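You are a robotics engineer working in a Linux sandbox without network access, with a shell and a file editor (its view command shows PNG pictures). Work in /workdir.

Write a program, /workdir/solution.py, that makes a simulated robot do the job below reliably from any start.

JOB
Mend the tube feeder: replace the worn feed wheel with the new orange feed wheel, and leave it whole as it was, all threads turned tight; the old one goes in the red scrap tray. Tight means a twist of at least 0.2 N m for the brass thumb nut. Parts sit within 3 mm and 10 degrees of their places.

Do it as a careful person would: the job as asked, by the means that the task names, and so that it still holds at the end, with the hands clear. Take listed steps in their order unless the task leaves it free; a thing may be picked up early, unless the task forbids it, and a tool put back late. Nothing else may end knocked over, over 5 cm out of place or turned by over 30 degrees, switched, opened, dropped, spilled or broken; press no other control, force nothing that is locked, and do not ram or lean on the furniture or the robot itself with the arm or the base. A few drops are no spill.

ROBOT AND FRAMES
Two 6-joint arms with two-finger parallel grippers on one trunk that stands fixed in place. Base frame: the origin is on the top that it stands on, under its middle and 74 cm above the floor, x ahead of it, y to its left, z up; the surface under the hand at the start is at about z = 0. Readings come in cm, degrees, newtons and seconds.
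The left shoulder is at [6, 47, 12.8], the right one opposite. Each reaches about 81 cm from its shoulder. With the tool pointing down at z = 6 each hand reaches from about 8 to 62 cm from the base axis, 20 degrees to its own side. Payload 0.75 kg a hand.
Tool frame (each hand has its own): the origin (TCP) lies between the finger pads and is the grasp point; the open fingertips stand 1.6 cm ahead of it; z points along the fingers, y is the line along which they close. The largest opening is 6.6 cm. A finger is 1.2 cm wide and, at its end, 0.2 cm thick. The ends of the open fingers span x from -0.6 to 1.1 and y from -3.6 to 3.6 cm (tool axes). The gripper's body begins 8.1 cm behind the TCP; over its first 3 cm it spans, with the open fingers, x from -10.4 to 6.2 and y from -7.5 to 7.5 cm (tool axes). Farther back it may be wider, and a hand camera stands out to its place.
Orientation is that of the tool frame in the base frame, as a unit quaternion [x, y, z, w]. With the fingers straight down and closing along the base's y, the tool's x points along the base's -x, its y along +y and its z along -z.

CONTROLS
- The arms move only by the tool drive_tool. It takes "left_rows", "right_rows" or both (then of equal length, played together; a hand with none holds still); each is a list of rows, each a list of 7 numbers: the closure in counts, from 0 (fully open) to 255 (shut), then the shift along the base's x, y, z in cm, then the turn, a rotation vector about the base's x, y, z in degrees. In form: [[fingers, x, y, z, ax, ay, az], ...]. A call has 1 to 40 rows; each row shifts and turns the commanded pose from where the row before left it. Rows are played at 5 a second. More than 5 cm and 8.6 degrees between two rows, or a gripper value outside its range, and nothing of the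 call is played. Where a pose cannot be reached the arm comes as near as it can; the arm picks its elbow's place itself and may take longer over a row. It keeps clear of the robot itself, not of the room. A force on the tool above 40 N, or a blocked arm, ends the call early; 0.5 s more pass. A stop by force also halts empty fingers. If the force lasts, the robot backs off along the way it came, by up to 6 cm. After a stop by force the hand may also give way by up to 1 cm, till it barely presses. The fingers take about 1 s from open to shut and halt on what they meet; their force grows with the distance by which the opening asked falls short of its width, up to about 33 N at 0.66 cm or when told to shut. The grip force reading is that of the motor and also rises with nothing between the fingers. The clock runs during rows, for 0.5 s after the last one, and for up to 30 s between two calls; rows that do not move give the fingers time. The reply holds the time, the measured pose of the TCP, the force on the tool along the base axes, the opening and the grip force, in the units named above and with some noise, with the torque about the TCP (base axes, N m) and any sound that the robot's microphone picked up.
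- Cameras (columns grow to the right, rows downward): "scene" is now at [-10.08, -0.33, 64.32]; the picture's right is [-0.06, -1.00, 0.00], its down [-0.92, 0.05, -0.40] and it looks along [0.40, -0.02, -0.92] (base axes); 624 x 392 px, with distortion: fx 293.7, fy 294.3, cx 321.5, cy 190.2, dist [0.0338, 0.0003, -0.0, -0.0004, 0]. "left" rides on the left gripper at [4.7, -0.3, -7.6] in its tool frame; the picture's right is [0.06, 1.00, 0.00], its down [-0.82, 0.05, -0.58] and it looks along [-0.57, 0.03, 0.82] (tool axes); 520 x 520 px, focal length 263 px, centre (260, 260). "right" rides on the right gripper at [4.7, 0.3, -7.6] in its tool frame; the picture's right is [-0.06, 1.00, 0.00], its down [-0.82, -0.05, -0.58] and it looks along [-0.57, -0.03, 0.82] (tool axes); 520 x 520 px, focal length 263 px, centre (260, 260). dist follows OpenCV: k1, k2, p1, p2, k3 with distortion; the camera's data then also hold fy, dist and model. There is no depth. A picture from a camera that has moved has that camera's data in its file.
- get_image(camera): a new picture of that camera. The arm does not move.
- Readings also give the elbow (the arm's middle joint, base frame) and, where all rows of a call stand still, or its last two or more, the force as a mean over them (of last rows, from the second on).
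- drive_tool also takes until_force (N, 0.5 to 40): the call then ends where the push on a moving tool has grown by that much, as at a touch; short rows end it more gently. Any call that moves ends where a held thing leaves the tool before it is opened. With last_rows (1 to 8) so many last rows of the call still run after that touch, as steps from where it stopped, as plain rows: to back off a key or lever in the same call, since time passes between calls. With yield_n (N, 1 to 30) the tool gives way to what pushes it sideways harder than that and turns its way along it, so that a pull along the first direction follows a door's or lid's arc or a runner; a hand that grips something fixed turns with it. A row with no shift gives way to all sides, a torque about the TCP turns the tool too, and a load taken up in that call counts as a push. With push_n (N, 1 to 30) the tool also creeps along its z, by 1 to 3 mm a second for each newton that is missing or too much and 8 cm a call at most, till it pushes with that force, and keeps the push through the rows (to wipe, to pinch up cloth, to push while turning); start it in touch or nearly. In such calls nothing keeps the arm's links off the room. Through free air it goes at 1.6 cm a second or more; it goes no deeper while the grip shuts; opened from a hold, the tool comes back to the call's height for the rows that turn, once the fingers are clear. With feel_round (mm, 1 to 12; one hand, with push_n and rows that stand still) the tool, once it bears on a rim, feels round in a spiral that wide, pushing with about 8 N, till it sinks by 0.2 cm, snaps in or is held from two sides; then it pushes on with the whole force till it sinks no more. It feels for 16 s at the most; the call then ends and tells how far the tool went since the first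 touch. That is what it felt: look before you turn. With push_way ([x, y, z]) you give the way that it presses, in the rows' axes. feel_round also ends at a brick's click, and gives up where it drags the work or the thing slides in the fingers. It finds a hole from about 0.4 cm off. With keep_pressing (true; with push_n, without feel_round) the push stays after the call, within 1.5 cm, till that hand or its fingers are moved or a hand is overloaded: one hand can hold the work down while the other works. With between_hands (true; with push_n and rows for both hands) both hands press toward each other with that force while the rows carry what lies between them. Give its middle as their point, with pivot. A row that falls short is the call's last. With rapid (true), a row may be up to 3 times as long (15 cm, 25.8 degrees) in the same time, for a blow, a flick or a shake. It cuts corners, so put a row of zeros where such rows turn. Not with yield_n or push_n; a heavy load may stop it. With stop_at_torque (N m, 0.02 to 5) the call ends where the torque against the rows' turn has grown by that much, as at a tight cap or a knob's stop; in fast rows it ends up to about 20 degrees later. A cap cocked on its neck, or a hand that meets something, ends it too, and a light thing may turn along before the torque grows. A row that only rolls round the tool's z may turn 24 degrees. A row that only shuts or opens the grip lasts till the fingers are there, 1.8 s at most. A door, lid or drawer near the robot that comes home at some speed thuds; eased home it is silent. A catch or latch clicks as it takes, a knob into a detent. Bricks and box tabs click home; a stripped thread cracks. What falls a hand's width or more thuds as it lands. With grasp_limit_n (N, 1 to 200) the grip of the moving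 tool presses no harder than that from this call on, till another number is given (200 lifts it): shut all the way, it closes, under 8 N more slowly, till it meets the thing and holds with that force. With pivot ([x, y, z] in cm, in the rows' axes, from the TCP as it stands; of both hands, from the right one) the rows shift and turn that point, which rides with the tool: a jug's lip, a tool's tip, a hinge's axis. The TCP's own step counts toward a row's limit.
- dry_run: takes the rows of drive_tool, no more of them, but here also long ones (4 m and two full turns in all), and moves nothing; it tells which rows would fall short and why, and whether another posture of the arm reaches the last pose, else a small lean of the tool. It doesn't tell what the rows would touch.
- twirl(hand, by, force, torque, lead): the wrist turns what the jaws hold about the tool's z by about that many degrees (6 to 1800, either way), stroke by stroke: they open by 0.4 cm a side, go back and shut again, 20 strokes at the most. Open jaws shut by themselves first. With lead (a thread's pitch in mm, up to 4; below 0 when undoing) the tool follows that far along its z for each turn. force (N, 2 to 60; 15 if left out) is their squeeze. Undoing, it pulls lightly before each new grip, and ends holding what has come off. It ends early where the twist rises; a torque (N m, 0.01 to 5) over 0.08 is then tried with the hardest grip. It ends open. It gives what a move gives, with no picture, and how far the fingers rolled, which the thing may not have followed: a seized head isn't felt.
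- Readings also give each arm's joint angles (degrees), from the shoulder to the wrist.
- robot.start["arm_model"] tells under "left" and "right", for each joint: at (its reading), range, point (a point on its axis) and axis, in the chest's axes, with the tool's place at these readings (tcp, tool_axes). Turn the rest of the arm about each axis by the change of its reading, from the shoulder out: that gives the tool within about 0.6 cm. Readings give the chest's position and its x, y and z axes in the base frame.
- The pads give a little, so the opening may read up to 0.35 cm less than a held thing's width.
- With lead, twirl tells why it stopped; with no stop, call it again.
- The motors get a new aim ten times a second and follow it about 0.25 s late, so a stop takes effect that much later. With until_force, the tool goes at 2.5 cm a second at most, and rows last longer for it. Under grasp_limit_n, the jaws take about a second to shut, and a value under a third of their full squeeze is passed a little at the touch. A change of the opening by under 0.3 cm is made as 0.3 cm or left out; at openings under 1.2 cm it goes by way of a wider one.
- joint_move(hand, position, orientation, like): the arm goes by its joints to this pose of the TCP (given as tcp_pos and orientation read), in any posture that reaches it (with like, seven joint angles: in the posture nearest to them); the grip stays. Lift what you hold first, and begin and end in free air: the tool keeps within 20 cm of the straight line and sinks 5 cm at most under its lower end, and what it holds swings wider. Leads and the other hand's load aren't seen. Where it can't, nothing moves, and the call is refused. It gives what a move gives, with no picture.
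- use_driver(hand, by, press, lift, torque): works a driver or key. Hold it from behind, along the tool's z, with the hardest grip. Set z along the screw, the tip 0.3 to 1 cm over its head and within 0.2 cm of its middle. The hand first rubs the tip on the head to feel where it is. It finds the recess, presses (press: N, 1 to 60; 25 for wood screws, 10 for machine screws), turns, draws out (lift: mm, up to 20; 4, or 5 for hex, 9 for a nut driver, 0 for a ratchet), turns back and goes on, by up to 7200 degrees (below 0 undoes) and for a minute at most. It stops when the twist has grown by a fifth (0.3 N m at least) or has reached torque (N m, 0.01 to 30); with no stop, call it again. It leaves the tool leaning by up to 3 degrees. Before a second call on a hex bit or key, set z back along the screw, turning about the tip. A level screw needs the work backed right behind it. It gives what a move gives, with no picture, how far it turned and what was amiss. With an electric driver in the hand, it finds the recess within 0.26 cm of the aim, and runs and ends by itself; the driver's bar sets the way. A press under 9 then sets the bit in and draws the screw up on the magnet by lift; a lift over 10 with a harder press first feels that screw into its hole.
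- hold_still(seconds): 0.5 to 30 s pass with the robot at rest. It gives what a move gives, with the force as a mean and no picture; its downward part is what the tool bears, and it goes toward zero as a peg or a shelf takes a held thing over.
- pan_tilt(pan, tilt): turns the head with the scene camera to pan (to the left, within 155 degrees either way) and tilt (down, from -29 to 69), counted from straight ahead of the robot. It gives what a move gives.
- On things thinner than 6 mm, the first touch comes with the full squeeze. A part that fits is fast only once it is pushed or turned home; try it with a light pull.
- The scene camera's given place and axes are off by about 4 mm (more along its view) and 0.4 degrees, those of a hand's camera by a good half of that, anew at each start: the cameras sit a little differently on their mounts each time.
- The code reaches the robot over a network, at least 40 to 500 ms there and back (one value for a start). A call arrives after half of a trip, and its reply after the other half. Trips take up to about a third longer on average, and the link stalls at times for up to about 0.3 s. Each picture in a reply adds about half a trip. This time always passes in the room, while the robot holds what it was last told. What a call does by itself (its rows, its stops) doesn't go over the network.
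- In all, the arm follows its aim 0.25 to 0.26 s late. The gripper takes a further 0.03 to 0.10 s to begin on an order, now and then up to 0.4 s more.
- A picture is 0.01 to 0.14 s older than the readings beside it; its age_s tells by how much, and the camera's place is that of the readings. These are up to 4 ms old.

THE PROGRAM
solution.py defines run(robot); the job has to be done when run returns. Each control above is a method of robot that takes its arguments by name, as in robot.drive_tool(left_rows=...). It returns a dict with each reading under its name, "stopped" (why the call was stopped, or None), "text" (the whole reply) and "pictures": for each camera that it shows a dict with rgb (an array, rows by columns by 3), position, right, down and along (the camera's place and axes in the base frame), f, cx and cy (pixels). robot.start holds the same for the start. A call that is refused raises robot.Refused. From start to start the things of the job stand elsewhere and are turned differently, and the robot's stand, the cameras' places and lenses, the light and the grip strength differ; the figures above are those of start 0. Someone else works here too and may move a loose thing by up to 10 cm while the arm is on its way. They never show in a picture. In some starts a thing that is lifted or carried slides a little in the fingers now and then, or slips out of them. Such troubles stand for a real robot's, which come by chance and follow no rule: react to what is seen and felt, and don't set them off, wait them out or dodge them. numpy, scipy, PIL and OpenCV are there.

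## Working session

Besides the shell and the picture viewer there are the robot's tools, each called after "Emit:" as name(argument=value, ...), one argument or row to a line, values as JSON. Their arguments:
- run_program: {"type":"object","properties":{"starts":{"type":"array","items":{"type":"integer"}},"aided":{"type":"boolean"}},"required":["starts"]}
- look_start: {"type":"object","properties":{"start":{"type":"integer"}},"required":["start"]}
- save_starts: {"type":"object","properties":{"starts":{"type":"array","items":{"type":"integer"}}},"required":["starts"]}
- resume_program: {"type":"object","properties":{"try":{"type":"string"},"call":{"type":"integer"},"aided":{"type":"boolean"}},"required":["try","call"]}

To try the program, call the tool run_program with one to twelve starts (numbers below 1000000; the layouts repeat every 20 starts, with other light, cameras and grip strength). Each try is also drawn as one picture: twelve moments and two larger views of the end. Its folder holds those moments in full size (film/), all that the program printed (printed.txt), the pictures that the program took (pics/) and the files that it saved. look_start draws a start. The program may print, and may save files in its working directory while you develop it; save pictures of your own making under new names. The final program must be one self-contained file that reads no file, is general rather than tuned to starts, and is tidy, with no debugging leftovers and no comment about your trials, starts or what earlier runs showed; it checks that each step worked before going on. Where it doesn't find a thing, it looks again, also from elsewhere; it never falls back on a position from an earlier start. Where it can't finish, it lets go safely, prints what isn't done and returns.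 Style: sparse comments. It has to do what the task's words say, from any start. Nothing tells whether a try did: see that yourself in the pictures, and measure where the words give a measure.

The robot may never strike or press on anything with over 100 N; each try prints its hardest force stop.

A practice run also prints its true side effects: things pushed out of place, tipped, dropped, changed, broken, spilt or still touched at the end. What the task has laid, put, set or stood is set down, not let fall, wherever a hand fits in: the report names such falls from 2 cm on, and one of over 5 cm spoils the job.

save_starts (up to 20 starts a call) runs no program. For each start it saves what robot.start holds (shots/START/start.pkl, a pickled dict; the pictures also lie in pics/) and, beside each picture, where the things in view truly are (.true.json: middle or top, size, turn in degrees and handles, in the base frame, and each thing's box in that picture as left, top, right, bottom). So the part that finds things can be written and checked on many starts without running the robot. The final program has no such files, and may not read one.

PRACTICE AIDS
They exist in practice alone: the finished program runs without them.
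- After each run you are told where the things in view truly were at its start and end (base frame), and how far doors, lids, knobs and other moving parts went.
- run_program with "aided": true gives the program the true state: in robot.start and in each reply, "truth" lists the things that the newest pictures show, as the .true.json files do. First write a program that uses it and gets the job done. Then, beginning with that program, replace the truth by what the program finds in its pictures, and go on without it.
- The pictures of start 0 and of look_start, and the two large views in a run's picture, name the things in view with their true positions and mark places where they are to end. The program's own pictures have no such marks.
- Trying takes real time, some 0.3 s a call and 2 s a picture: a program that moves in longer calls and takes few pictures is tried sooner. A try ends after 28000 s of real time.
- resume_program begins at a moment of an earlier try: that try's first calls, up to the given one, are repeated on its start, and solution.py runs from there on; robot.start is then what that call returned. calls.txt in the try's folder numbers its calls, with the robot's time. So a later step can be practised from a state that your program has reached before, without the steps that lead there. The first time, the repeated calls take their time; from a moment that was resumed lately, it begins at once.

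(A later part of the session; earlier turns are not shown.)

```bash
cd /workdir && wc -l src/*.py && cat build.sh && cat src/10_vision.py src/20_models.py
```

```text
  293 src/10_vision.py
  235 src/20_models.py
  136 src/25_find.py
   37 src/30_kin.py
  241 src/40_arm.py
   95 src/50_room.py
  196 src/60_bench.py
  206 src/65_plan.py
  389 src/70_job.py
   13 src/90_run.py
 1841 total
#!/bin/bash
cd /workdir; cat src/[0-9]*.py "$@" > solution.py; python3 -m py_compile solution.py
"""Mends the tube feeder: nuts, bridge and spacer off, the worn wheel into the tray, the new wheel on, all back."""
from collections import namedtuple
from functools import lru_cache

import cv2
import numpy as np
from scipy.spatial.transform import Rotation

X, Y, Z = np.eye(3)
DOWN = np.diag([-1.0, 1.0, -1.0])
norm = np.linalg.norm


def turn(degrees):
    return Rotation.from_rotvec(np.radians(degrees)).as_matrix()


def turn_of(R):
    return np.degrees(Rotation.from_matrix(R).as_rotvec())


def pose(p=(0, 0, 0), R=np.eye(3)):
    T = np.eye(4)
    T[:3, :3], T[:3, 3] = R, p
    return T


def inv(T):
    return pose(-T[:3, :3].T @ T[:3, 3], T[:3, :3].T)


def apply(T, P):
    return np.asarray(P, float) @ T[:3, :3].T + T[:3, 3]


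def wrap(angle, period=360.0):
    return (angle + period / 2) % period - period / 2


def yaw_of(T):
    return np.degrees(np.arctan2(-T[0, 1], T[1, 1]))


def tilt_of(T):
    return np.degrees(np.arccos(np.clip(T[2, 2], -1, 1)))


def lean_of(tool):
    return 180 - tilt_of(tool)


def spun(T, degrees):
    return T @ pose(R=turn(degrees * Z))


def raised(T, by):
    return pose(by * Z) @ T


def level(T, z=None):
    """The nearest upright pose."""
    return pose((*T[:2, 3], T[2, 3] if z is None else z), turn(yaw_of(T) * Z))


def upright(p, yaw):
    """The pose of a tool that points straight down."""
    return pose(p, turn(yaw * Z) @ DOWN)


def gap_between(A, B):
    """The shift (cm) and turn (degrees) in base axes that take pose A to pose B."""
    return np.r_[B[:3, 3] - A[:3, 3], turn_of(B[:3, :3] @ A[:3, :3].T)]


def moved(T, gap):
    return pose(T[:3, 3] + gap[:3], turn(gap[3:]) @ T[:3, :3])


def apart(A, B):
    return norm(A[:2, 3] - B[:2, 3])


def alike(A, B, degrees=10):
    return apart(A, B) < 1 and norm(gap_between(A, B)[3:]) < degrees


# ---------------------------------------------------------------- pictures and edge fitting

Fit = namedtuple("Fit", "pose share count doubt")


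class Picture:
    def __init__(self, data):
        self.rgb = np.ascontiguousarray(data["rgb"][..., :3])
        self.soft = cv2.GaussianBlur(self.rgb.astype(np.float32), (0, 0), 0.7)
        self.f = np.array([data["f"], data.get("fy", data["f"])])
        self.c = np.array([data["cx"], data["cy"]]) - 0.5
        self.k1 = data["dist"][0] if "dist" in data else 0.0
        u, _, v = np.linalg.svd(np.array([data["right"], data["down"], data["along"]]).T)
        self.given = pose(data["position"], u @ v)
        self.free = np.zeros(self.rgb.shape[:2], np.uint8)
        self.free[3:-3, 3:-3] = 1

    def pixels(self, Q):
        n = Q[..., :2] / np.maximum(Q[..., 2:], 0.3)
        return n * (1 + self.k1 * np.minimum((n * n).sum(-1, keepdims=True), 3)) * self.f + self.c

    def rays(self, uv):
        d = n = (np.asarray(uv, float) - self.c) / self.f
        for _ in range(4):
            n = d / (1 + self.k1 * (n * n).sum(-1, keepdims=True))
        return np.concatenate([n, np.ones_like(n[..., :1])], -1)

    def shows(self, uv):
        h, w = self.free.shape
        u = np.clip(np.rint(uv[..., 0]), 0, w - 1).astype(int)
        v = np.clip(np.rint(uv[..., 1]), 0, h - 1).astype(int)
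        return self.free[v, u] > 0

    def colours(self, uv):
        flat = uv.reshape(len(uv), -1, 2).astype(np.float32)
        out = cv2.remap(self.soft, flat, None, cv2.INTER_LINEAR, borderMode=cv2.BORDER_REPLICATE)
        return out.reshape(uv.shape[:-1] + (3,))


def edge_rows(P, along, inward, tint):
    """One row an edge point: place, direction, the way into the face, the colour that grows that way."""
    P = np.atleast_2d(P)
    return np.hstack([np.broadcast_to(np.asarray(a, float), P.shape) for a in (P, along, inward, tint)])


def line(a, b, inward, tint, gap=0.3):
    a, b = np.asarray(a, float), np.asarray(b, float)
    n = max(1, int(norm(b - a) / gap))
    s = (np.arange(n)[:, None] + 0.5) / n
    return edge_rows(a + s * (b - a), (b - a) / norm(b - a), inward, tint)


def circle(centre, radius, tint, n=48):
    a = np.arange(n) * 2 * np.pi / n
    out = np.c_[np.cos(a), np.sin(a), 0 * a]
    return edge_rows(centre + radius * out, np.cross(Z, out), -out, tint)


def polygon(corners, tint, gap=0.3):
    corners = np.asarray(corners, float)
    return np.vstack([line(a, b, np.cross(Z, b - a) / norm(b - a), tint, gap)
                      for a, b in zip(corners, np.roll(corners, -1, 0))])


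def hexagon(centre, radius, yaw=0.0):
    a = np.radians(yaw + 60 * np.arange(6))
    return centre + radius * np.c_[np.cos(a), np.sin(a), 0 * a]


def rectangle(x, y, z):
    return [(x, y, z), (-x, y, z), (-x, -y, z), (x, -y, z)]


def flanks(a, b, radius, eye, tint, gap=0.3):
    """The two outlines of a cylinder from a to b."""
    a, b = np.asarray(a, float), np.asarray(b, float)
    axis = (b - a) / norm(b - a)
    v = eye - a - (eye - a) @ axis * axis
    c = min(radius / max(norm(v), 1e-6), 1.0)
    v = v / max(norm(v), 1e-6)
    outs = [c * v + s * np.sqrt(1 - c * c) * np.cross(axis, v) for s in (-1, 1)]
    return np.vstack([line(a + radius * o, b + radius * o, -o, tint, gap) for o in outs])


def hidden(P, eye, boxes=(), rods=()):
    """Which points lie behind boxes (low, high) or upright rods (x, y, radius, foot, top)."""
    d = eye - P
    d = d / norm(d, axis=1, keepdims=True)
    d[np.abs(d) < 1e-9] = 1e-9
    out = np.zeros(len(P), bool)
    for low, high in boxes:
        a, b = (np.add(low, 0.02) - P) / d, (np.subtract(high, 0.02) - P) / d
        out |= np.maximum(np.minimum(a, b).max(1), 0.03) < np.maximum(a, b).min(1)
    for x, y, radius, foot, top in rods:
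        q = P[:, :2] - (x, y)
        a, b = (d[:, :2] ** 2).sum(1), (q * d[:, :2]).sum(1)
        root = np.sqrt(np.maximum(b * b - a * ((q * q).sum(1) - (radius - 0.02) ** 2), 0))
        lo, hi = (foot + 0.02 - P[:, 2]) / d[:, 2], (top - 0.02 - P[:, 2]) / d[:, 2]
        enter = np.maximum(np.maximum((-b - root) / a, np.minimum(lo, hi)), 0.03)
        out |= enter < np.minimum((-b + root) / a, np.maximum(lo, hi))
    return out


def project_edges(pic, T, E):
    """The rows that show in the picture, with their pixels and inward normals; T is model to camera."""
    Q = apply(T, E[:, :3])
    uv = pic.pixels(Q)
    t = pic.pixels(apply(T, E[:, :3] + 0.01 * E[:, 3:6])) - uv
    w = pic.pixels(apply(T, E[:, :3] + 0.01 * E[:, 6:9])) - uv
    n = np.c_[-t[:, 1], t[:, 0]] / np.maximum(norm(t, axis=1, keepdims=True), 1e-9)
    n *= np.where((n * w).sum(1, keepdims=True) < 0, -1, 1)
    keep = (Q[:, 2] > 2) & pic.shows(uv)
    return E[keep], uv[keep], n[keep]


def edge_profiles(pic, E, uv, n, reach):
    s = np.arange(-reach - 2, reach + 3.0)
    t = np.c_[n[:, 1], -n[:, 0]]
    grid = uv[:, None, None] + s[:, None, None] * n[:, None, None] + np.array([-1.2, 0, 1.2])[:, None] * t[:, None, None]
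    colour = pic.colours(grid).mean(2)
    slope = (colour[:, 2:] - colour[:, :-2]) / 2
    tinted = (slope * E[:, None, 9:]).sum(2)
    plain = ~E[:, 9:].any(1)
    tinted[plain] = norm(slope[plain], axis=2) / 1.73
    return tinted


def match_edges(pic, E, uv, n, spread):
    """For each edge point, the offset along its normal to the best edge nearby, and its strength."""
    reach = int(2.5 * spread + 1.5)
    g = edge_profiles(pic, E, uv, n, reach)
    a, b, c = g[:, :-2], g[:, 1:-1], g[:, 2:]
    offset = np.arange(-reach, reach + 1) + np.clip((c - a) / np.maximum(2 * (2 * b - a - c), 1e-6), -0.5, 0.5)
    merit = np.where((b >= a) & (b >= c), np.maximum(b - 2, 0), 0) * np.exp(-0.5 * (offset / (1.5 * spread)) ** 2)
    i, k = np.arange(len(E)), merit.argmax(1)
    return offset[i, k], np.where(merit[i, k] > 0, np.minimum((b[i, k] - 2) / 8, 1), 0)


def fit_edges(pic, T, model, spreads=(4, 2.5, 1.5, 1, 0.7), slack=(2, 2, 2, 8, 8, 8), centre=pose()):
    """Move a model (a function of the eye's place) onto the picture's edges.

    slack: how far it may shift (cm) and turn (degrees), about and along the axes of centre, a pose in the model.
    Returns the model-to-camera pose, the share of edge points that fit, their number and the pose's covariance.
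    """
    prior, stiff = T, np.diag(1 / np.square(slack))
    moves = [centre @ moved(pose(), 0.01 * a) @ inv(centre) for a in np.eye(6)]
    for spread in spreads:
        E, uv, n = project_edges(pic, T, model(inv(T)[:3, 3]))
        if len(E) < 8:
            return Fit(T, 0.0, 0.0, np.linalg.inv(stiff))
        offset, strength = match_edges(pic, E, uv, n, spread)
        goal = uv + n * offset[:, None]
        J = np.array([((pic.pixels(apply(T @ m, E[:, :3])) - uv) * n).sum(1) for m in moves]).T / 0.01
        for _ in range(3):
            r = ((goal - pic.pixels(apply(T, E[:, :3]))) * n).sum(1)
            w = 0.3 * strength / (1 + (r / spread) ** 2) ** 2 / spread ** 2
            D = inv(prior @ centre) @ T @ centre
            away = np.r_[D[:3, 3], turn_of(D[:3, :3])]
            doubt = np.linalg.inv(J.T @ (J * w[:, None]) + stiff)
            step = doubt @ (J.T @ (w * r) - stiff @ away)
            T = T @ centre @ pose(step[:3], turn(step[3:])) @ inv(centre)
    r = ((goal - pic.pixels(apply(T, E[:, :3]))) * n).sum(1)
    count = float((np.minimum(2 * strength, 1) * np.exp(-0.5 * (r / 0.8) ** 2)).sum())
    return Fit(T, count / len(E), count, doubt)


def best_of(fits):
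    return max(fits, key=lambda fit: fit.count)


def search_edges(pic, T, model, reach=44, rolls=(-9, -6, -3, 0, 3, 6, 9), scales=(0.94, 1, 1.06), keep=3):
    """Likely model-to-camera poses, from sliding the model's edges over the picture."""
    small = cv2.resize(cv2.GaussianBlur(pic.soft, (0, 0), 1.0), None, fx=0.5, fy=0.5, interpolation=cv2.INTER_AREA)
    gx, gy = (cv2.Sobel(small, cv2.CV_32F, *d, scale=1 / 8) for d in ((1, 0), (0, 1)))
    free = cv2.resize(pic.free, small.shape[1::-1], interpolation=cv2.INTER_NEAREST)
    m = reach // 2
    maps = {}

    def response(tint, way):
        if (tint, way) not in maps:
            a = way * np.pi / 6
            along, across = ((gx * c + gy * s) @ np.float32(tint)
                             for c, s in ((np.cos(a), np.sin(a)), (-np.sin(a), np.cos(a))))
            g = np.clip((along - np.abs(across) - 1) / 8, 0, 1).astype(np.float32) * free
            g = cv2.GaussianBlur(cv2.dilate(g, np.ones((3, 3), np.uint8)), (0, 0), 0.8)
            maps[tint, way] = np.pad(g - cv2.blur(g, (21, 21)), 2 * m)
        return maps[tint, way]

    E = model(inv(T)[:3, 3])
    E = E[E[:, 9:].any(1)]
    E = project_edges(pic, T, E)[0]
    if len(E) < 8:
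        return []
    middle = apply(T, E[:, :3]).mean(0)
    found = []
    for roll in rolls:
        for scale in scales:
            S = pose(middle * (scale - 1)) @ pose(R=turn(roll * middle / norm(middle))) @ T
            rows, uv, n = project_edges(pic, S, E)
            total = np.zeros((2 * m + 1, 2 * m + 1), np.float32)
            ways = np.rint(np.arctan2(n[:, 1], n[:, 0]) * 6 / np.pi).astype(int) % 12
            for row, (u, v), way in zip(rows, np.rint((uv - 0.5) / 2).astype(int) + m, ways):
                total += response(tuple(row[9:]), way)[v:v + 2 * m + 1, u:u + 2 * m + 1]
            v, u = np.unravel_index(total.argmax(), total.shape)
            a, b = middle / norm(middle), pic.rays(pic.pixels(middle) + 2.0 * np.array([u - m, v - m]))
            found.append((total[v, u], pose(R=turn(np.degrees(np.cross(a, b / norm(b))))) @ S))
    return [S for _, S in sorted(found, key=lambda x: -x[0])[:keep]]


# ---------------------------------------------------------------- shapes (cm)

BRIGHT, DARK, PLAIN = (0.33, 0.33, 0.33), (-0.33, -0.33, -0.33), (0, 0, 0)
METAL, BLACK = (0.7, 0.15, 0.15), (0, -0.5, -0.5)
ORANGE, BRASS, RED = (0.8, 0, -0.8), (0.5, 0.3, -0.8), (0.6, -0.4, -0.4)

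FINGER = np.array([(0.91, 0.02, 1.64), (-0.08, 0.0, 1.55), (-2.6, 0.7, -5.3), (1.95, 2.6, -3.85)])
FINGER_HULLS = ([(0.91, 0, 1.66), (-0.1, 0, 1.58), (-2.8, 0.7, -5.8), (-2.2, 0.6, -6.6), (2.1, 0.8, -4.0), (2.1, 3.0, -4.6), (-2.5, 3, -6)],
                [(2.15, 0.7, -3.7), (2.15, 3.9, -3.7), (2.6, 0.7, -4.6), (2.6, 3.9, -4.6), (-2.8, 0.7, -6.0), (-2.8, 6, -6.0), (-2.8, 0.7, -7), (1.5, 0.7, -7), (1.5, 6, -6.5)])


def finger_edges(width):
    rows = []
    for side in (1, -1):
        near, far, knee, heel = (FINGER + (0, width / 2, 0)) * (1, side, 1)
        rows += [line(near + 0.1 * (far - near), near + 0.9 * (far - near), side * Y, DARK, 0.12),
                 line(far + 0.03 * (knee - far), far + 0.8 * (knee - far), side * Y, DARK, 0.2),
                 line(near + 0.03 * (heel - near), near + 0.7 * (heel - near), -X, DARK, 0.17)]
    return np.vstack(rows)


def mask_out(pic, T, points, margin):
    Q = apply(T, points)
    a, b = Q[Q[:, 2] > 1][:, None], Q[Q[:, 2] <= 1]
    if not len(a):
        return
    cuts = a + (b - a) * (a[..., 2:] - 1) / (a[..., 2:] - b[:, 2:])
    hull = cv2.convexHull(np.rint(pic.pixels(np.vstack([a[:, 0], cuts.reshape(-1, 3)]))).astype(np.int32))
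    cv2.fillConvexPoly(pic.free, hull, 0)
    cv2.polylines(pic.free, [hull], True, 0, 2 * margin)


def mask_fingers(pic, mount, width):
    for side in (1, -1):
        for hull in FINGER_HULLS:
            mask_out(pic, inv(mount), (np.array(hull) + (0, width / 2, 0)) * (1, side, 1), 4)


# The feeder's frame: origin on the table under its middle, y along the bridge, the motor toward +x.
POST, SHAFT, DECK, PLATE = 8.0, 2.3, 5.0, 0.77
MIDDLE = pose(6 * Z)
BODY = [((-4.15, -9.66, 4.6), (4.15, 9.66, DECK)), ((-4, -9.5, 0), (4, 9.5, 4.7)), ((4, -6.4, 0.5), (11, -2.6, 4.3)),
        ((2.9, -0.38, 5), (4.1, 0.38, 6.3)), ((-4.1, -0.38, 5), (-2.9, 0.38, 6.3))]


def feeder_edges(eye, good, parts):
    """good: the y of the wheel that stays; parts: the loose parts that are on the feeder."""
    rows = [polygon(rectangle(4.153, 9.665, DECK), METAL), flanks((6, -4.5, 2.37), (9.5, -4.5, 2.37), 2.08, eye, BLACK),
            circle((0, good, 7.6), 2.2, ORANGE), flanks((0, good, 7.7), (0, good, 9.1), 1.0, eye, DARK, 0.15)]
    corners = np.array(rectangle(4.51, 11.81, 0.0))
    for a, b in zip(corners, np.roll(corners, -1, 0)):
        inward = np.cross(Z, b - a) / norm(b - a)
        rows.append(line(a, b, Z, BLACK) if (eye - a) @ inward < 0 else line(a + PLATE * Z, b + PLATE * Z, inward, BLACK))
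    rows += [polygon(hexagon(np.array(p), 0.63), BRIGHT, 0.2) for p in rectangle(3.61, 10.91, 1.19)]
    boxes, rods = list(BODY), [(0, good, 2.17, 5.6, 7.6), (0, good, 1.0, 7.6, 9.2)]
    for s in (1, -1):
        rows += [flanks((3.5 * s - 0.5, 0, 6.54), (3.5 * s + 0.5, 0, 6.54), 0.44, eye, BRASS, 0.2),
                 flanks((0, POST * s, 5.2), (0, POST * s, 9.2), 0.79, eye, PLAIN)]
        rods.append((0, POST * s, 0.78, DECK, 9.3))
    for part in parts:
        x, y, z = part.home if part.where == "feeder" else (*part.home[:2], part.place[2, 3])
        if part.shape is BRIDGE:
            boxes.append(((-1.37, -9.46, z - 0.5), (1.37, 9.46, z + 0.5)))
            if not part.handled:
                rows.append(polygon(rectangle(1.366, 9.462, 10.3), PLAIN))
        elif part.shape is NUT:
            if part.where == "feeder":
                rows += [circle((x, y, z + 1), 1.352, BRASS), circle((x, y, z + 1), 0.493, DARK, 20)]
            rods += [(x, y, 1.35, z - 0.3, z + 1), (x, y, 0.8, z - 1, z - 0.3)]
        else:
            rods.append((x, y, part.shape.radius - 0.03, z - part.shape.half[2], z + part.shape.half[2]))
    E = np.vstack(rows)
    return E[~hidden(E[:, :3], eye, boxes, rods)]


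def drum(eye, radius, foot, top, tint, rim=None, n=48):
    """The outline of a cylinder along z and the rim of the end that faces the eye."""
    rows = [flanks(foot * Z, top * Z, radius, eye, tint, 0.15)]
    for z, facing in ((top, eye[2] > top), (foot, eye[2] < foot)):
        E = circle(z * Z, rim or radius, tint, n)
        near = ((eye - E[:, :3]) * E[:, 6:9]).sum(1) < 0
        if facing:
            E[near, 9:] = 0
        rows.append(E if facing else E[near])
    return np.vstack(rows)


def nut_edges(eye):
    E = [drum(eye, 1.39, -0.3, 1.0, BRASS, 1.36), drum(eye, 0.78, -1.0, -0.3, BRASS if eye[2] > -0.3 else PLAIN, n=24)]
    if abs(eye[2]) > 1:
        E.append(circle(np.sign(eye[2]) * Z, 0.493, DARK, 24))
    E = np.vstack(E)
    return E[~hidden(E[:, :3], eye, rods=[(0, 0, 1.35, -0.3, 1.0), (0, 0, 0.77, -1.0, -0.2)])]


def spacer_edges(eye):
    E = [drum(eye, 1.0, -0.8, 0.8, DARK, 0.98, 40)]
    if abs(eye[2]) > 0.8:
        E.append(circle(np.sign(eye[2]) * 0.8 * Z, 0.5, PLAIN, 20))
    return np.vstack(E)


def wheel_edges(eye, tint=ORANGE):
    E = [drum(eye, 2.2, -1.0, 1.0, tint, 2.18, 64)]
    if abs(eye[2]) > 1:
        E.append(circle(np.sign(eye[2]) * Z, 1.2, (0, 0.3, 0.7), 40))
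    return np.vstack(E)


def worn_edges(eye):
    return wheel_edges(eye, BLACK)


def bore_turn(pic, T):
    """How far a wheel's six-sided bore is turned from having its flats toward x."""
    x, y = np.meshgrid(*2 * [np.arange(-1.2, 1.21, 0.03)])
    face = pic.colours(pic.pixels(apply(T, np.dstack([x, y, np.full_like(x, np.sign(inv(T)[2, 3]))])))).mean(2)
    gy, gx = np.gradient(cv2.GaussianBlur(face, (0, 0), 0.7))
    slopes = (gx + 1j * gy)[(np.hypot(x, y) < 1.0) & (np.hypot(x, y) > 0.45) & (gx * x + gy * y > 0)]
    return np.degrees(np.angle((abs(slopes) ** 2 * np.exp(6j * np.angle(slopes))).sum())) / 6


def bridge_edges(eye):
    corners = np.array(rectangle(1.38, 9.48, 0.5))
    rows = [polygon(corners, PLAIN, 0.25)] + [circle((0, y, 0.5), 0.55, PLAIN, 24) for y in (-POST, -SHAFT, SHAFT, POST)]
    return np.vstack(rows)


TRAY_FLOOR = 0.4


def tray_edges(eye):
    corners = np.array(rectangle(5.5, 6.5, 1.5))
    sides = [(a, b, np.cross(Z, b - a) / norm(b - a)) for a, b in zip(corners, np.roll(corners, -1, 0))]
    return np.vstack([line(0.9 * a + 0.1 * b, 0.1 * a + 0.9 * b, inward, RED) for a, b, inward in sides])


# The leaflet's frame: origin in the middle of its lower edge, y along that edge; it leans toward +x.
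SHEET = np.array([(0, 21, 0), (0, -21, 0), (13.4, -21, 26.5), (13.4, 21, 26.5)])


def leaflet_edges(eye):
    middle = SHEET.mean(0)
    return np.vstack([line(a, b, (middle - (a + b) / 2) / 15, BRIGHT, 0.6) for a, b in zip(SHEET, np.roll(SHEET, -1, 0))])


def ramp(value, low, high):
    return np.clip((value - low) / (high - low), 0, 1)


# How well a pixel suits a thing, from its log colour against the table's: redder, yellower, lighter.
COLOURS = {
    "table": lambda r, y, l: ramp(abs(r), 0.2, 0.12) * ramp(abs(y), 0.14, 0.07),
    "other": lambda r, y, l: np.maximum(ramp(abs(r), 0.1, 0.18), ramp(abs(y), 0.07, 0.14)),
    "orange": lambda r, y, l: ramp(r, 0.3, 0.5) * ramp(y, 0.14, 0.28) * ramp(y - r, 0.3, 0.1) * ramp(r + l, -0.1, 0.1),
    "brown": lambda r, y, l: ramp(r, 0.2, 0.35) * ramp(y, 0.03, 0.12) * ramp(y - r, 0.1, -0.05) * ramp(r + l, 0.35, 0.1),
    "brass": lambda r, y, l: ramp(r, 0.1, 0.2) * ramp(y - 0.6 * r + 0.5 * np.maximum(l - 0.2, 0), 0.05, 0.25),
    "red": lambda r, y, l: ramp(r, 0.4, 0.65) * ramp(y - 0.2 * r, 0.1, 0),
    "black": lambda r, y, l: ramp(l, -0.25, -0.55) * ramp(r, 0.05, 0.13) * ramp(r, 0.55, 0.4) * ramp(abs(y), 0.25, 0.15),
    "pale": lambda r, y, l: ramp(r, 0.08, 0.17) * ramp(r, 0.55, 0.4) * ramp(abs(y), 0.25, 0.15) * ramp(l, -0.5, -0.2),
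}


def outline(half, radius, z, gap):
    """Points round a rectangle with rounded corners, about gap apart."""
    points = []
    for k, corner in enumerate(rectangle(*half[:2], z)):
        a = np.radians(90 * k + np.linspace(0, 90, int(radius / gap * 1.6) + 2))
        points.append(corner + radius * np.c_[np.cos(a), np.sin(a), 0 * a])
    points = np.vstack(points)
    return np.vstack([np.linspace(a, b, int(np.ceil(norm(b - a) / gap - 1e-6)), endpoint=False)
                      for a, b in zip(points, np.roll(points, -1, 0))])


class Shape:
    """A prism with rounded corners.

    hold: how far over its middle the TCP takes it; pin: the top of its pin;
    rests: the tilts at which it lies still, each with the number of new grips that bring it upright from there.
    """

    def __init__(self, edges, colour, half, radius, face, period=0, hold=0.0, pin=0.0, rests=((0, 0),), profile=None):
        self.edges, self.colour, self.half, self.radius = edges, colour, np.array(half, float), radius
        self.period, self.hold, self.pin, self.rests = period, hold, pin, dict(rests)
        self.width = 2 * (half[0] + radius)
        self.reversible = profile is None
        gap = 0.6 + 0.12 * half[1]
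        self.face = outline(np.maximum(self.half - face, 0), max(radius - face, 0), half[2], gap)
        self.ring = outline(half, radius + 0.5 + 0.5 * half[2], 0, 1.3 * gap)
        self.hull = np.vstack([outline(half, r, z, 1.2) for r, z in profile or ((radius, -half[2]), (radius, half[2]))])

    def fit(self, pic, T, spreads, slack, centre=pose()):
        fit = fit_edges(pic, T, self.edges, spreads, slack, centre)
        return fit._replace(pose=spun(fit.pose, bore_turn(pic, fit.pose))) if self is WHEEL else fit

    def span(self, held):
        """Its width between the fingers."""
        return self.width if abs(held[1, 2]) < 0.7 else 2 * self.half[2]

    def foot(self, T):
        return apply(T, self.hull)[:, 2].min()

    def stood(self, T, floor):
        return raised(T, floor - self.foot(T))

    def postures(self):
        full = 180 if self.reversible else 360
        return [turn(yaw * Z) @ turn(tilt * Y) for tilt in self.rests if tilt < full
                for yaw in (range(0, full, 30) if tilt % 180 else [0])]

    def plain(self, T, last):
        """Of the poses that look like T, the one nearest to last; a tilted one has its y level."""
        if self.reversible and T[:3, 2] @ last[:3, 2] < 0:
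            T = T @ pose(R=turn(180 * Y))
        tilt, yaw = tilt_of(T), np.degrees(np.arctan2(T[1, 2], T[0, 2]))
        change = wrap(yaw_of(T) - yaw_of(last), self.period) if self.period else 0
        if abs(wrap(tilt, 180)) < (3 if self.half[1] else 7):
            tilt, yaw = 0 if self.reversible or tilt < 90 else 180, yaw_of(last) + change
        elif self.half[1]:
            return spun(T, yaw_of(last) + change - yaw_of(T))
        return pose(T[:3, 3], turn(yaw * Z) @ turn(tilt * Y))


ROLLS = ((0, 0), (180, 0), (90, 1))
NUT = Shape(nut_edges, "brass", (0, 0, 1), 1.4, 0.45, hold=1.25, pin=11.2,
            rests=((0, 0), (90, 1), (180, 2), (48, 1)), profile=((0.78, -1), (1.4, -0.3), (1.4, 1)))
BRIDGE = Shape(bridge_edges, "pale", (1.4, 9.5, 0.5), 0, 0.5, period=180, hold=1.4, pin=11.2)
SPACER = Shape(spacer_edges, "black", (0, 0, 0.8), 1.0, 0.35, hold=1.1, pin=10.4, rests=ROLLS)
WORN = Shape(worn_edges, "brown", (0, 0, 1), 2.2, 0.5, hold=1.0, pin=10.4, rests=ROLLS)
WHEEL = Shape(wheel_edges, "orange", (0, 0, 1), 2.2, 0.5, period=60, hold=1.0, pin=10.4, rests=ROLLS)
TRAY = Shape(tray_edges, "red", (4.5, 5.5, 1.5), 1.0, 0.7, period=180)
FEEDER = Shape(None, "other", (4.15, 9.66, 2.5), 0, 0.6, period=180)
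FEEDER.ring = outline((4.5, 11.8), 1.5, -1, 2.0)
```

```bash
cd /workdir && cat src/25_find.py src/30_kin.py
```

```text
# ---------------------------------------------------------------- finding things on the table

BENCH, WHOLE_BENCH = ((-4, 52), (-48, 48)), ((-10, 62), (-80, 80))


def grid(xs, ys, step, z=0.0):
    x, y = np.meshgrid(np.arange(*xs, step), np.arange(*ys, step))
    return np.c_[x.ravel(), y.ravel(), np.full(x.size, z)]


def places_for(shape, last=None, radius=100, floor=0.0, area=BENCH):
    places = grid(*area, 0.6 if shape.half[1] else 0.3, floor)
    return places if last is None else places[norm(places[:, :2] - last[:2, 3], axis=1) < radius]


class View:
    """A picture with the camera's best known pose, and its colours against the table's."""

    def __init__(self, pic, cam):
        self.pic, self.cam = pic, cam
        logs = np.log(pic.soft + 8)
        tones = np.dstack([logs[..., 0] - logs[..., 1], logs[..., 1] - logs[..., 2], logs[..., 1]])
        samples, seen = self.sample(tones, grid(*BENCH, 1.0))
        samples = samples[seen & (abs(samples[:, 1]) < 0.3)]
        teal = samples[samples[:, 0] < np.percentile(samples[:, 0], 20) + 0.08] if len(samples) else tones[0]
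        self.tones = np.moveaxis(tones - np.median(teal, 0), 2, 0)
        self.maps, self.free = {}, pic.free

    def sample(self, image, P):
        Q = apply(inv(self.cam), P)
        uv = self.pic.pixels(Q)
        u, v = (np.clip(np.rint(uv[..., i]), 0, image.shape[1 - i] - 1).astype(int) for i in (0, 1))
        return image[v, u], (self.pic.free[v, u] > 0) & (Q[..., 2] > 2)

    def mean(self, colour, P, unseen=0.0, least=0.35):
        """How well each row of points suits a colour; rows that hardly show get unseen."""
        if colour not in self.maps:
            self.maps[colour] = COLOURS[colour](*self.tones)
        values, seen = self.sample(self.maps[colour], P)
        return np.where(seen.mean(-1) > least, (values * seen).sum(-1) / np.maximum(seen.sum(-1), 1), unseen)

    def hide(self, hulls):
        """Leave out what these hulls cover, in place of what was left out before."""
        self.pic.free = self.free.copy()
        for hull in hulls:
            mask_out(self.pic, inv(self.cam), hull, 1)

    def stands_out(self, shape, ring, anywhere):
        bare = self.mean("table", ring, 0.5)
        return np.maximum(bare, 0.7 * (1 - self.mean(shape.colour, ring, 0.4))) if anywhere else bare

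    def scan(self, shape, places, anywhere=False):
        """The likeliest upright poses of a thing on these places, by colour; anywhere: not just on the bare table."""
        places = places + shape.half[2] * Z
        inner = shape.face if shape.half[1] == 0 else shape.face[::4] * (0.5, 0.1, 1)
        places = places[self.mean(shape.colour, places[:, None] + inner) > 0.3]
        yaws = np.arange(0, 180, 5.0) if shape.half[1] else [0.0]
        scores = np.zeros((len(places), len(yaws)))
        for k, yaw in enumerate(yaws):
            face, ring = (places[:, None] + points @ turn(yaw * Z).T for points in (shape.face, shape.ring))
            scores[:, k] = self.mean(shape.colour, face) * self.stands_out(shape, ring, anywhere)
        found = []
        while len(found) < 3 and scores.size and scores.max() > 0.2:
            i, k = np.unravel_index(scores.argmax(), scores.shape)
            near = norm(places - places[i], axis=1) < shape.width * 0.7
            peak = near & (scores[:, k] > scores[i, k] - 0.04)
            found.append(pose(places[peak].mean(0), turn(yaws[k] * Z)))
            scores[near] = 0
        return found

    def fit(self, edges, T, slack, centre=pose()):
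        fit = fit_edges(self.pic, inv(self.cam) @ T, edges, slack=slack, centre=centre)
        return fit._replace(pose=self.cam @ fit.pose)

    def locate(self, shape, T, slack, reach=0.15):
        """Fit a thing that is within about reach (cm) of a pose; slack is in base axes."""
        px = self.pic.f[0] / norm(T[:3, 3] - self.cam[:3, 3])
        spreads = [s for s in (14, 10, 7, 4, 2.5, 1.5) if s < reach * px] + [1, 0.7]
        fit = shape.fit(self.pic, inv(self.cam) @ T, spreads, slack, pose(R=T[:3, :3].T))
        return fit._replace(pose=self.cam @ fit.pose)

    def find(self, shape, places, last=None):
        """The fit of a thing that stands upright on the table, on one of these places or where it was; or None."""
        best, found = 0.0, None
        starts = self.scan(shape, places)
        if shape is TRAY:
            starts += [spun(T, 90) for T in starts]
        for T in starts + ([] if last is None else [level(last, shape.half[2])]):
            fit = self.locate(shape, T, (0.7, 0.7, 0.25, 1, 1, 10), 0.9 if shape is TRAY else 0.42)
            score = self.mean(shape.colour, apply(fit.pose, shape.face)) * self.mean("table", apply(fit.pose, shape.ring), 0.5)
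            say("  find", shape.colour, round(score, 2), round(fit.share, 2), int(fit.count), fit.pose[:3, 3], round(yaw_of(fit.pose), 1))
            if fit.share > 0.7 and fit.count > 45:
                score = max(score, 0.31)
            if score > 0.3 and fit.share > 0.42 and score * fit.share > best:
                best, found = score * fit.share, fit._replace(pose=shape.plain(level(fit.pose), T if last is None else last))
        return found

    def merit(self, shape, fit):
        colour = self.mean(shape.colour, apply(fit.pose, shape.face))
        return fit.share * (min(fit.count, 120) / 80) ** 0.3 * ramp(colour, -0.5, 0.6)

    def find_fallen(self, shape, places, last=None):
        """The best fit of a thing that lies in any posture on one of these places, or as it did; or None."""
        floor, eye, starts = places[0, 2], self.cam[:3, 3], []
        for T in self.scan(shape, places, anywhere=True):
            ray = T[:3, 3] + shape.half[2] * Z - eye
            for R in shape.postures():
                S = shape.stood(T @ pose(R=R), floor)
                starts.append(pose(eye + ray * (S[2, 3] + 0.4 - eye[2]) / ray[2] - 0.4 * Z, S[:3, :3]))
        if last is not None:
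            starts.append(shape.stood(last, floor))
        fits = [self.locate(shape, T, (0.7, 0.7, 0.25, 1, 1, 15), 0.42) for T in starts]
        fits = sorted(fits, key=lambda fit: -self.merit(shape, fit))[:3]
        if not fits:
            return None
        leaning = [self.locate(shape, fit.pose, (0.7, 0.7, 0.5, 15, 15, 15), 0.42) for fit in fits]
        say("  fallen", shape.colour, floor, ' '.join('%.2f/%.2f/%d/%d' % (self.merit(shape, f), f.share, f.count, tilt_of(f.pose)) for f in fits + leaning), fits[0].pose[:3, 3])
        leaning = max(leaning, key=lambda fit: self.merit(shape, fit))
        best = leaning if self.merit(shape, leaning) > self.merit(shape, fits[0]) + 0.08 else fits[0]
        return best if self.merit(shape, best) > 0.42 else None

    def leaflet(self):
        up = SHEET[3] - SHEET[0]
        inside = np.array([(0, y, 0) + s * up for y in (-20, -10, 0, 10, 20) for s in (0.03, 0.3, 0.6)])
        outside = np.array([(-1.5, y, 0) for y in np.linspace(-20, 20, 9)] + [(1, y, 2) for y in (-22.5, -22.5, 22.5, 22.5)])
        places, found = grid((10, 75), (-45, 45), 1.0), []
        for yaw in range(-45, 46, 3):
            a, b = (places[:, None] + points @ turn(yaw * Z).T for points in (inside, outside))
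            scores = self.mean("pale", a) * self.mean("table", b)
            found.append((scores.max(), pose(places[scores.argmax()], turn(yaw * Z))))
        found = [T for score, T in sorted(found, key=lambda x: -x[0])[:12] if score > 0.4]
        if not found:
            return None
        return level(best_of(self.fit(leaflet_edges, T, (1.5, 1.5, 0.2, 0.5, 0.5, 3)) for T in found).pose, 0)


# ---------------------------------------------------------------- arm geometry

class Chain:
    def __init__(self, start, side):
        model = start["arm_model"][side]
        self.used = [i for i, (low, high) in enumerate(model["range"]) if high > low]
        self.at, self.limits, self.points, axes = (
            np.array(model[key], float)[self.used] for key in ("at", "range", "point", "axis"))
        self.axes = axes / norm(axes, axis=1, keepdims=True)
        self.chest = pose(start["chest position"])
        u, _, v = np.linalg.svd(np.array(model["tool_axes"]).T)
        self.tool = pose(model["tcp"], u @ v)
        self.shoulder = apply(self.chest, self.points[1])

    def forward(self, q):
        """The tool's pose and its change for a degree of each joint."""
        T, axes, points = self.chest, [], []
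        for axis, point, R in zip(self.axes, self.points, turn(self.axes * (q - self.at)[:, None])):
            axes.append(T[:3, :3] @ axis)
            points.append(apply(T, point))
            T = T @ pose(point - R @ point, R)
        T = T @ self.tool
        return T, np.vstack([np.radians(np.cross(axes, T[:3, 3] - np.array(points))).T, np.array(axes).T])

    def solve(self, goal, q):
        """The joint angles near q for a pose, and whether they reach it."""
        q = np.array(q, float)
        for _ in range(40):
            T, J = self.forward(q)
            gap = gap_between(T, goal)
            if norm(gap) < 1e-3:
                return q, True
            step = np.linalg.solve(J.T @ J + 1e-5 * np.eye(6), J.T @ gap)
            q += step * min(1, 20 / np.abs(step).max())
        return q, False
```

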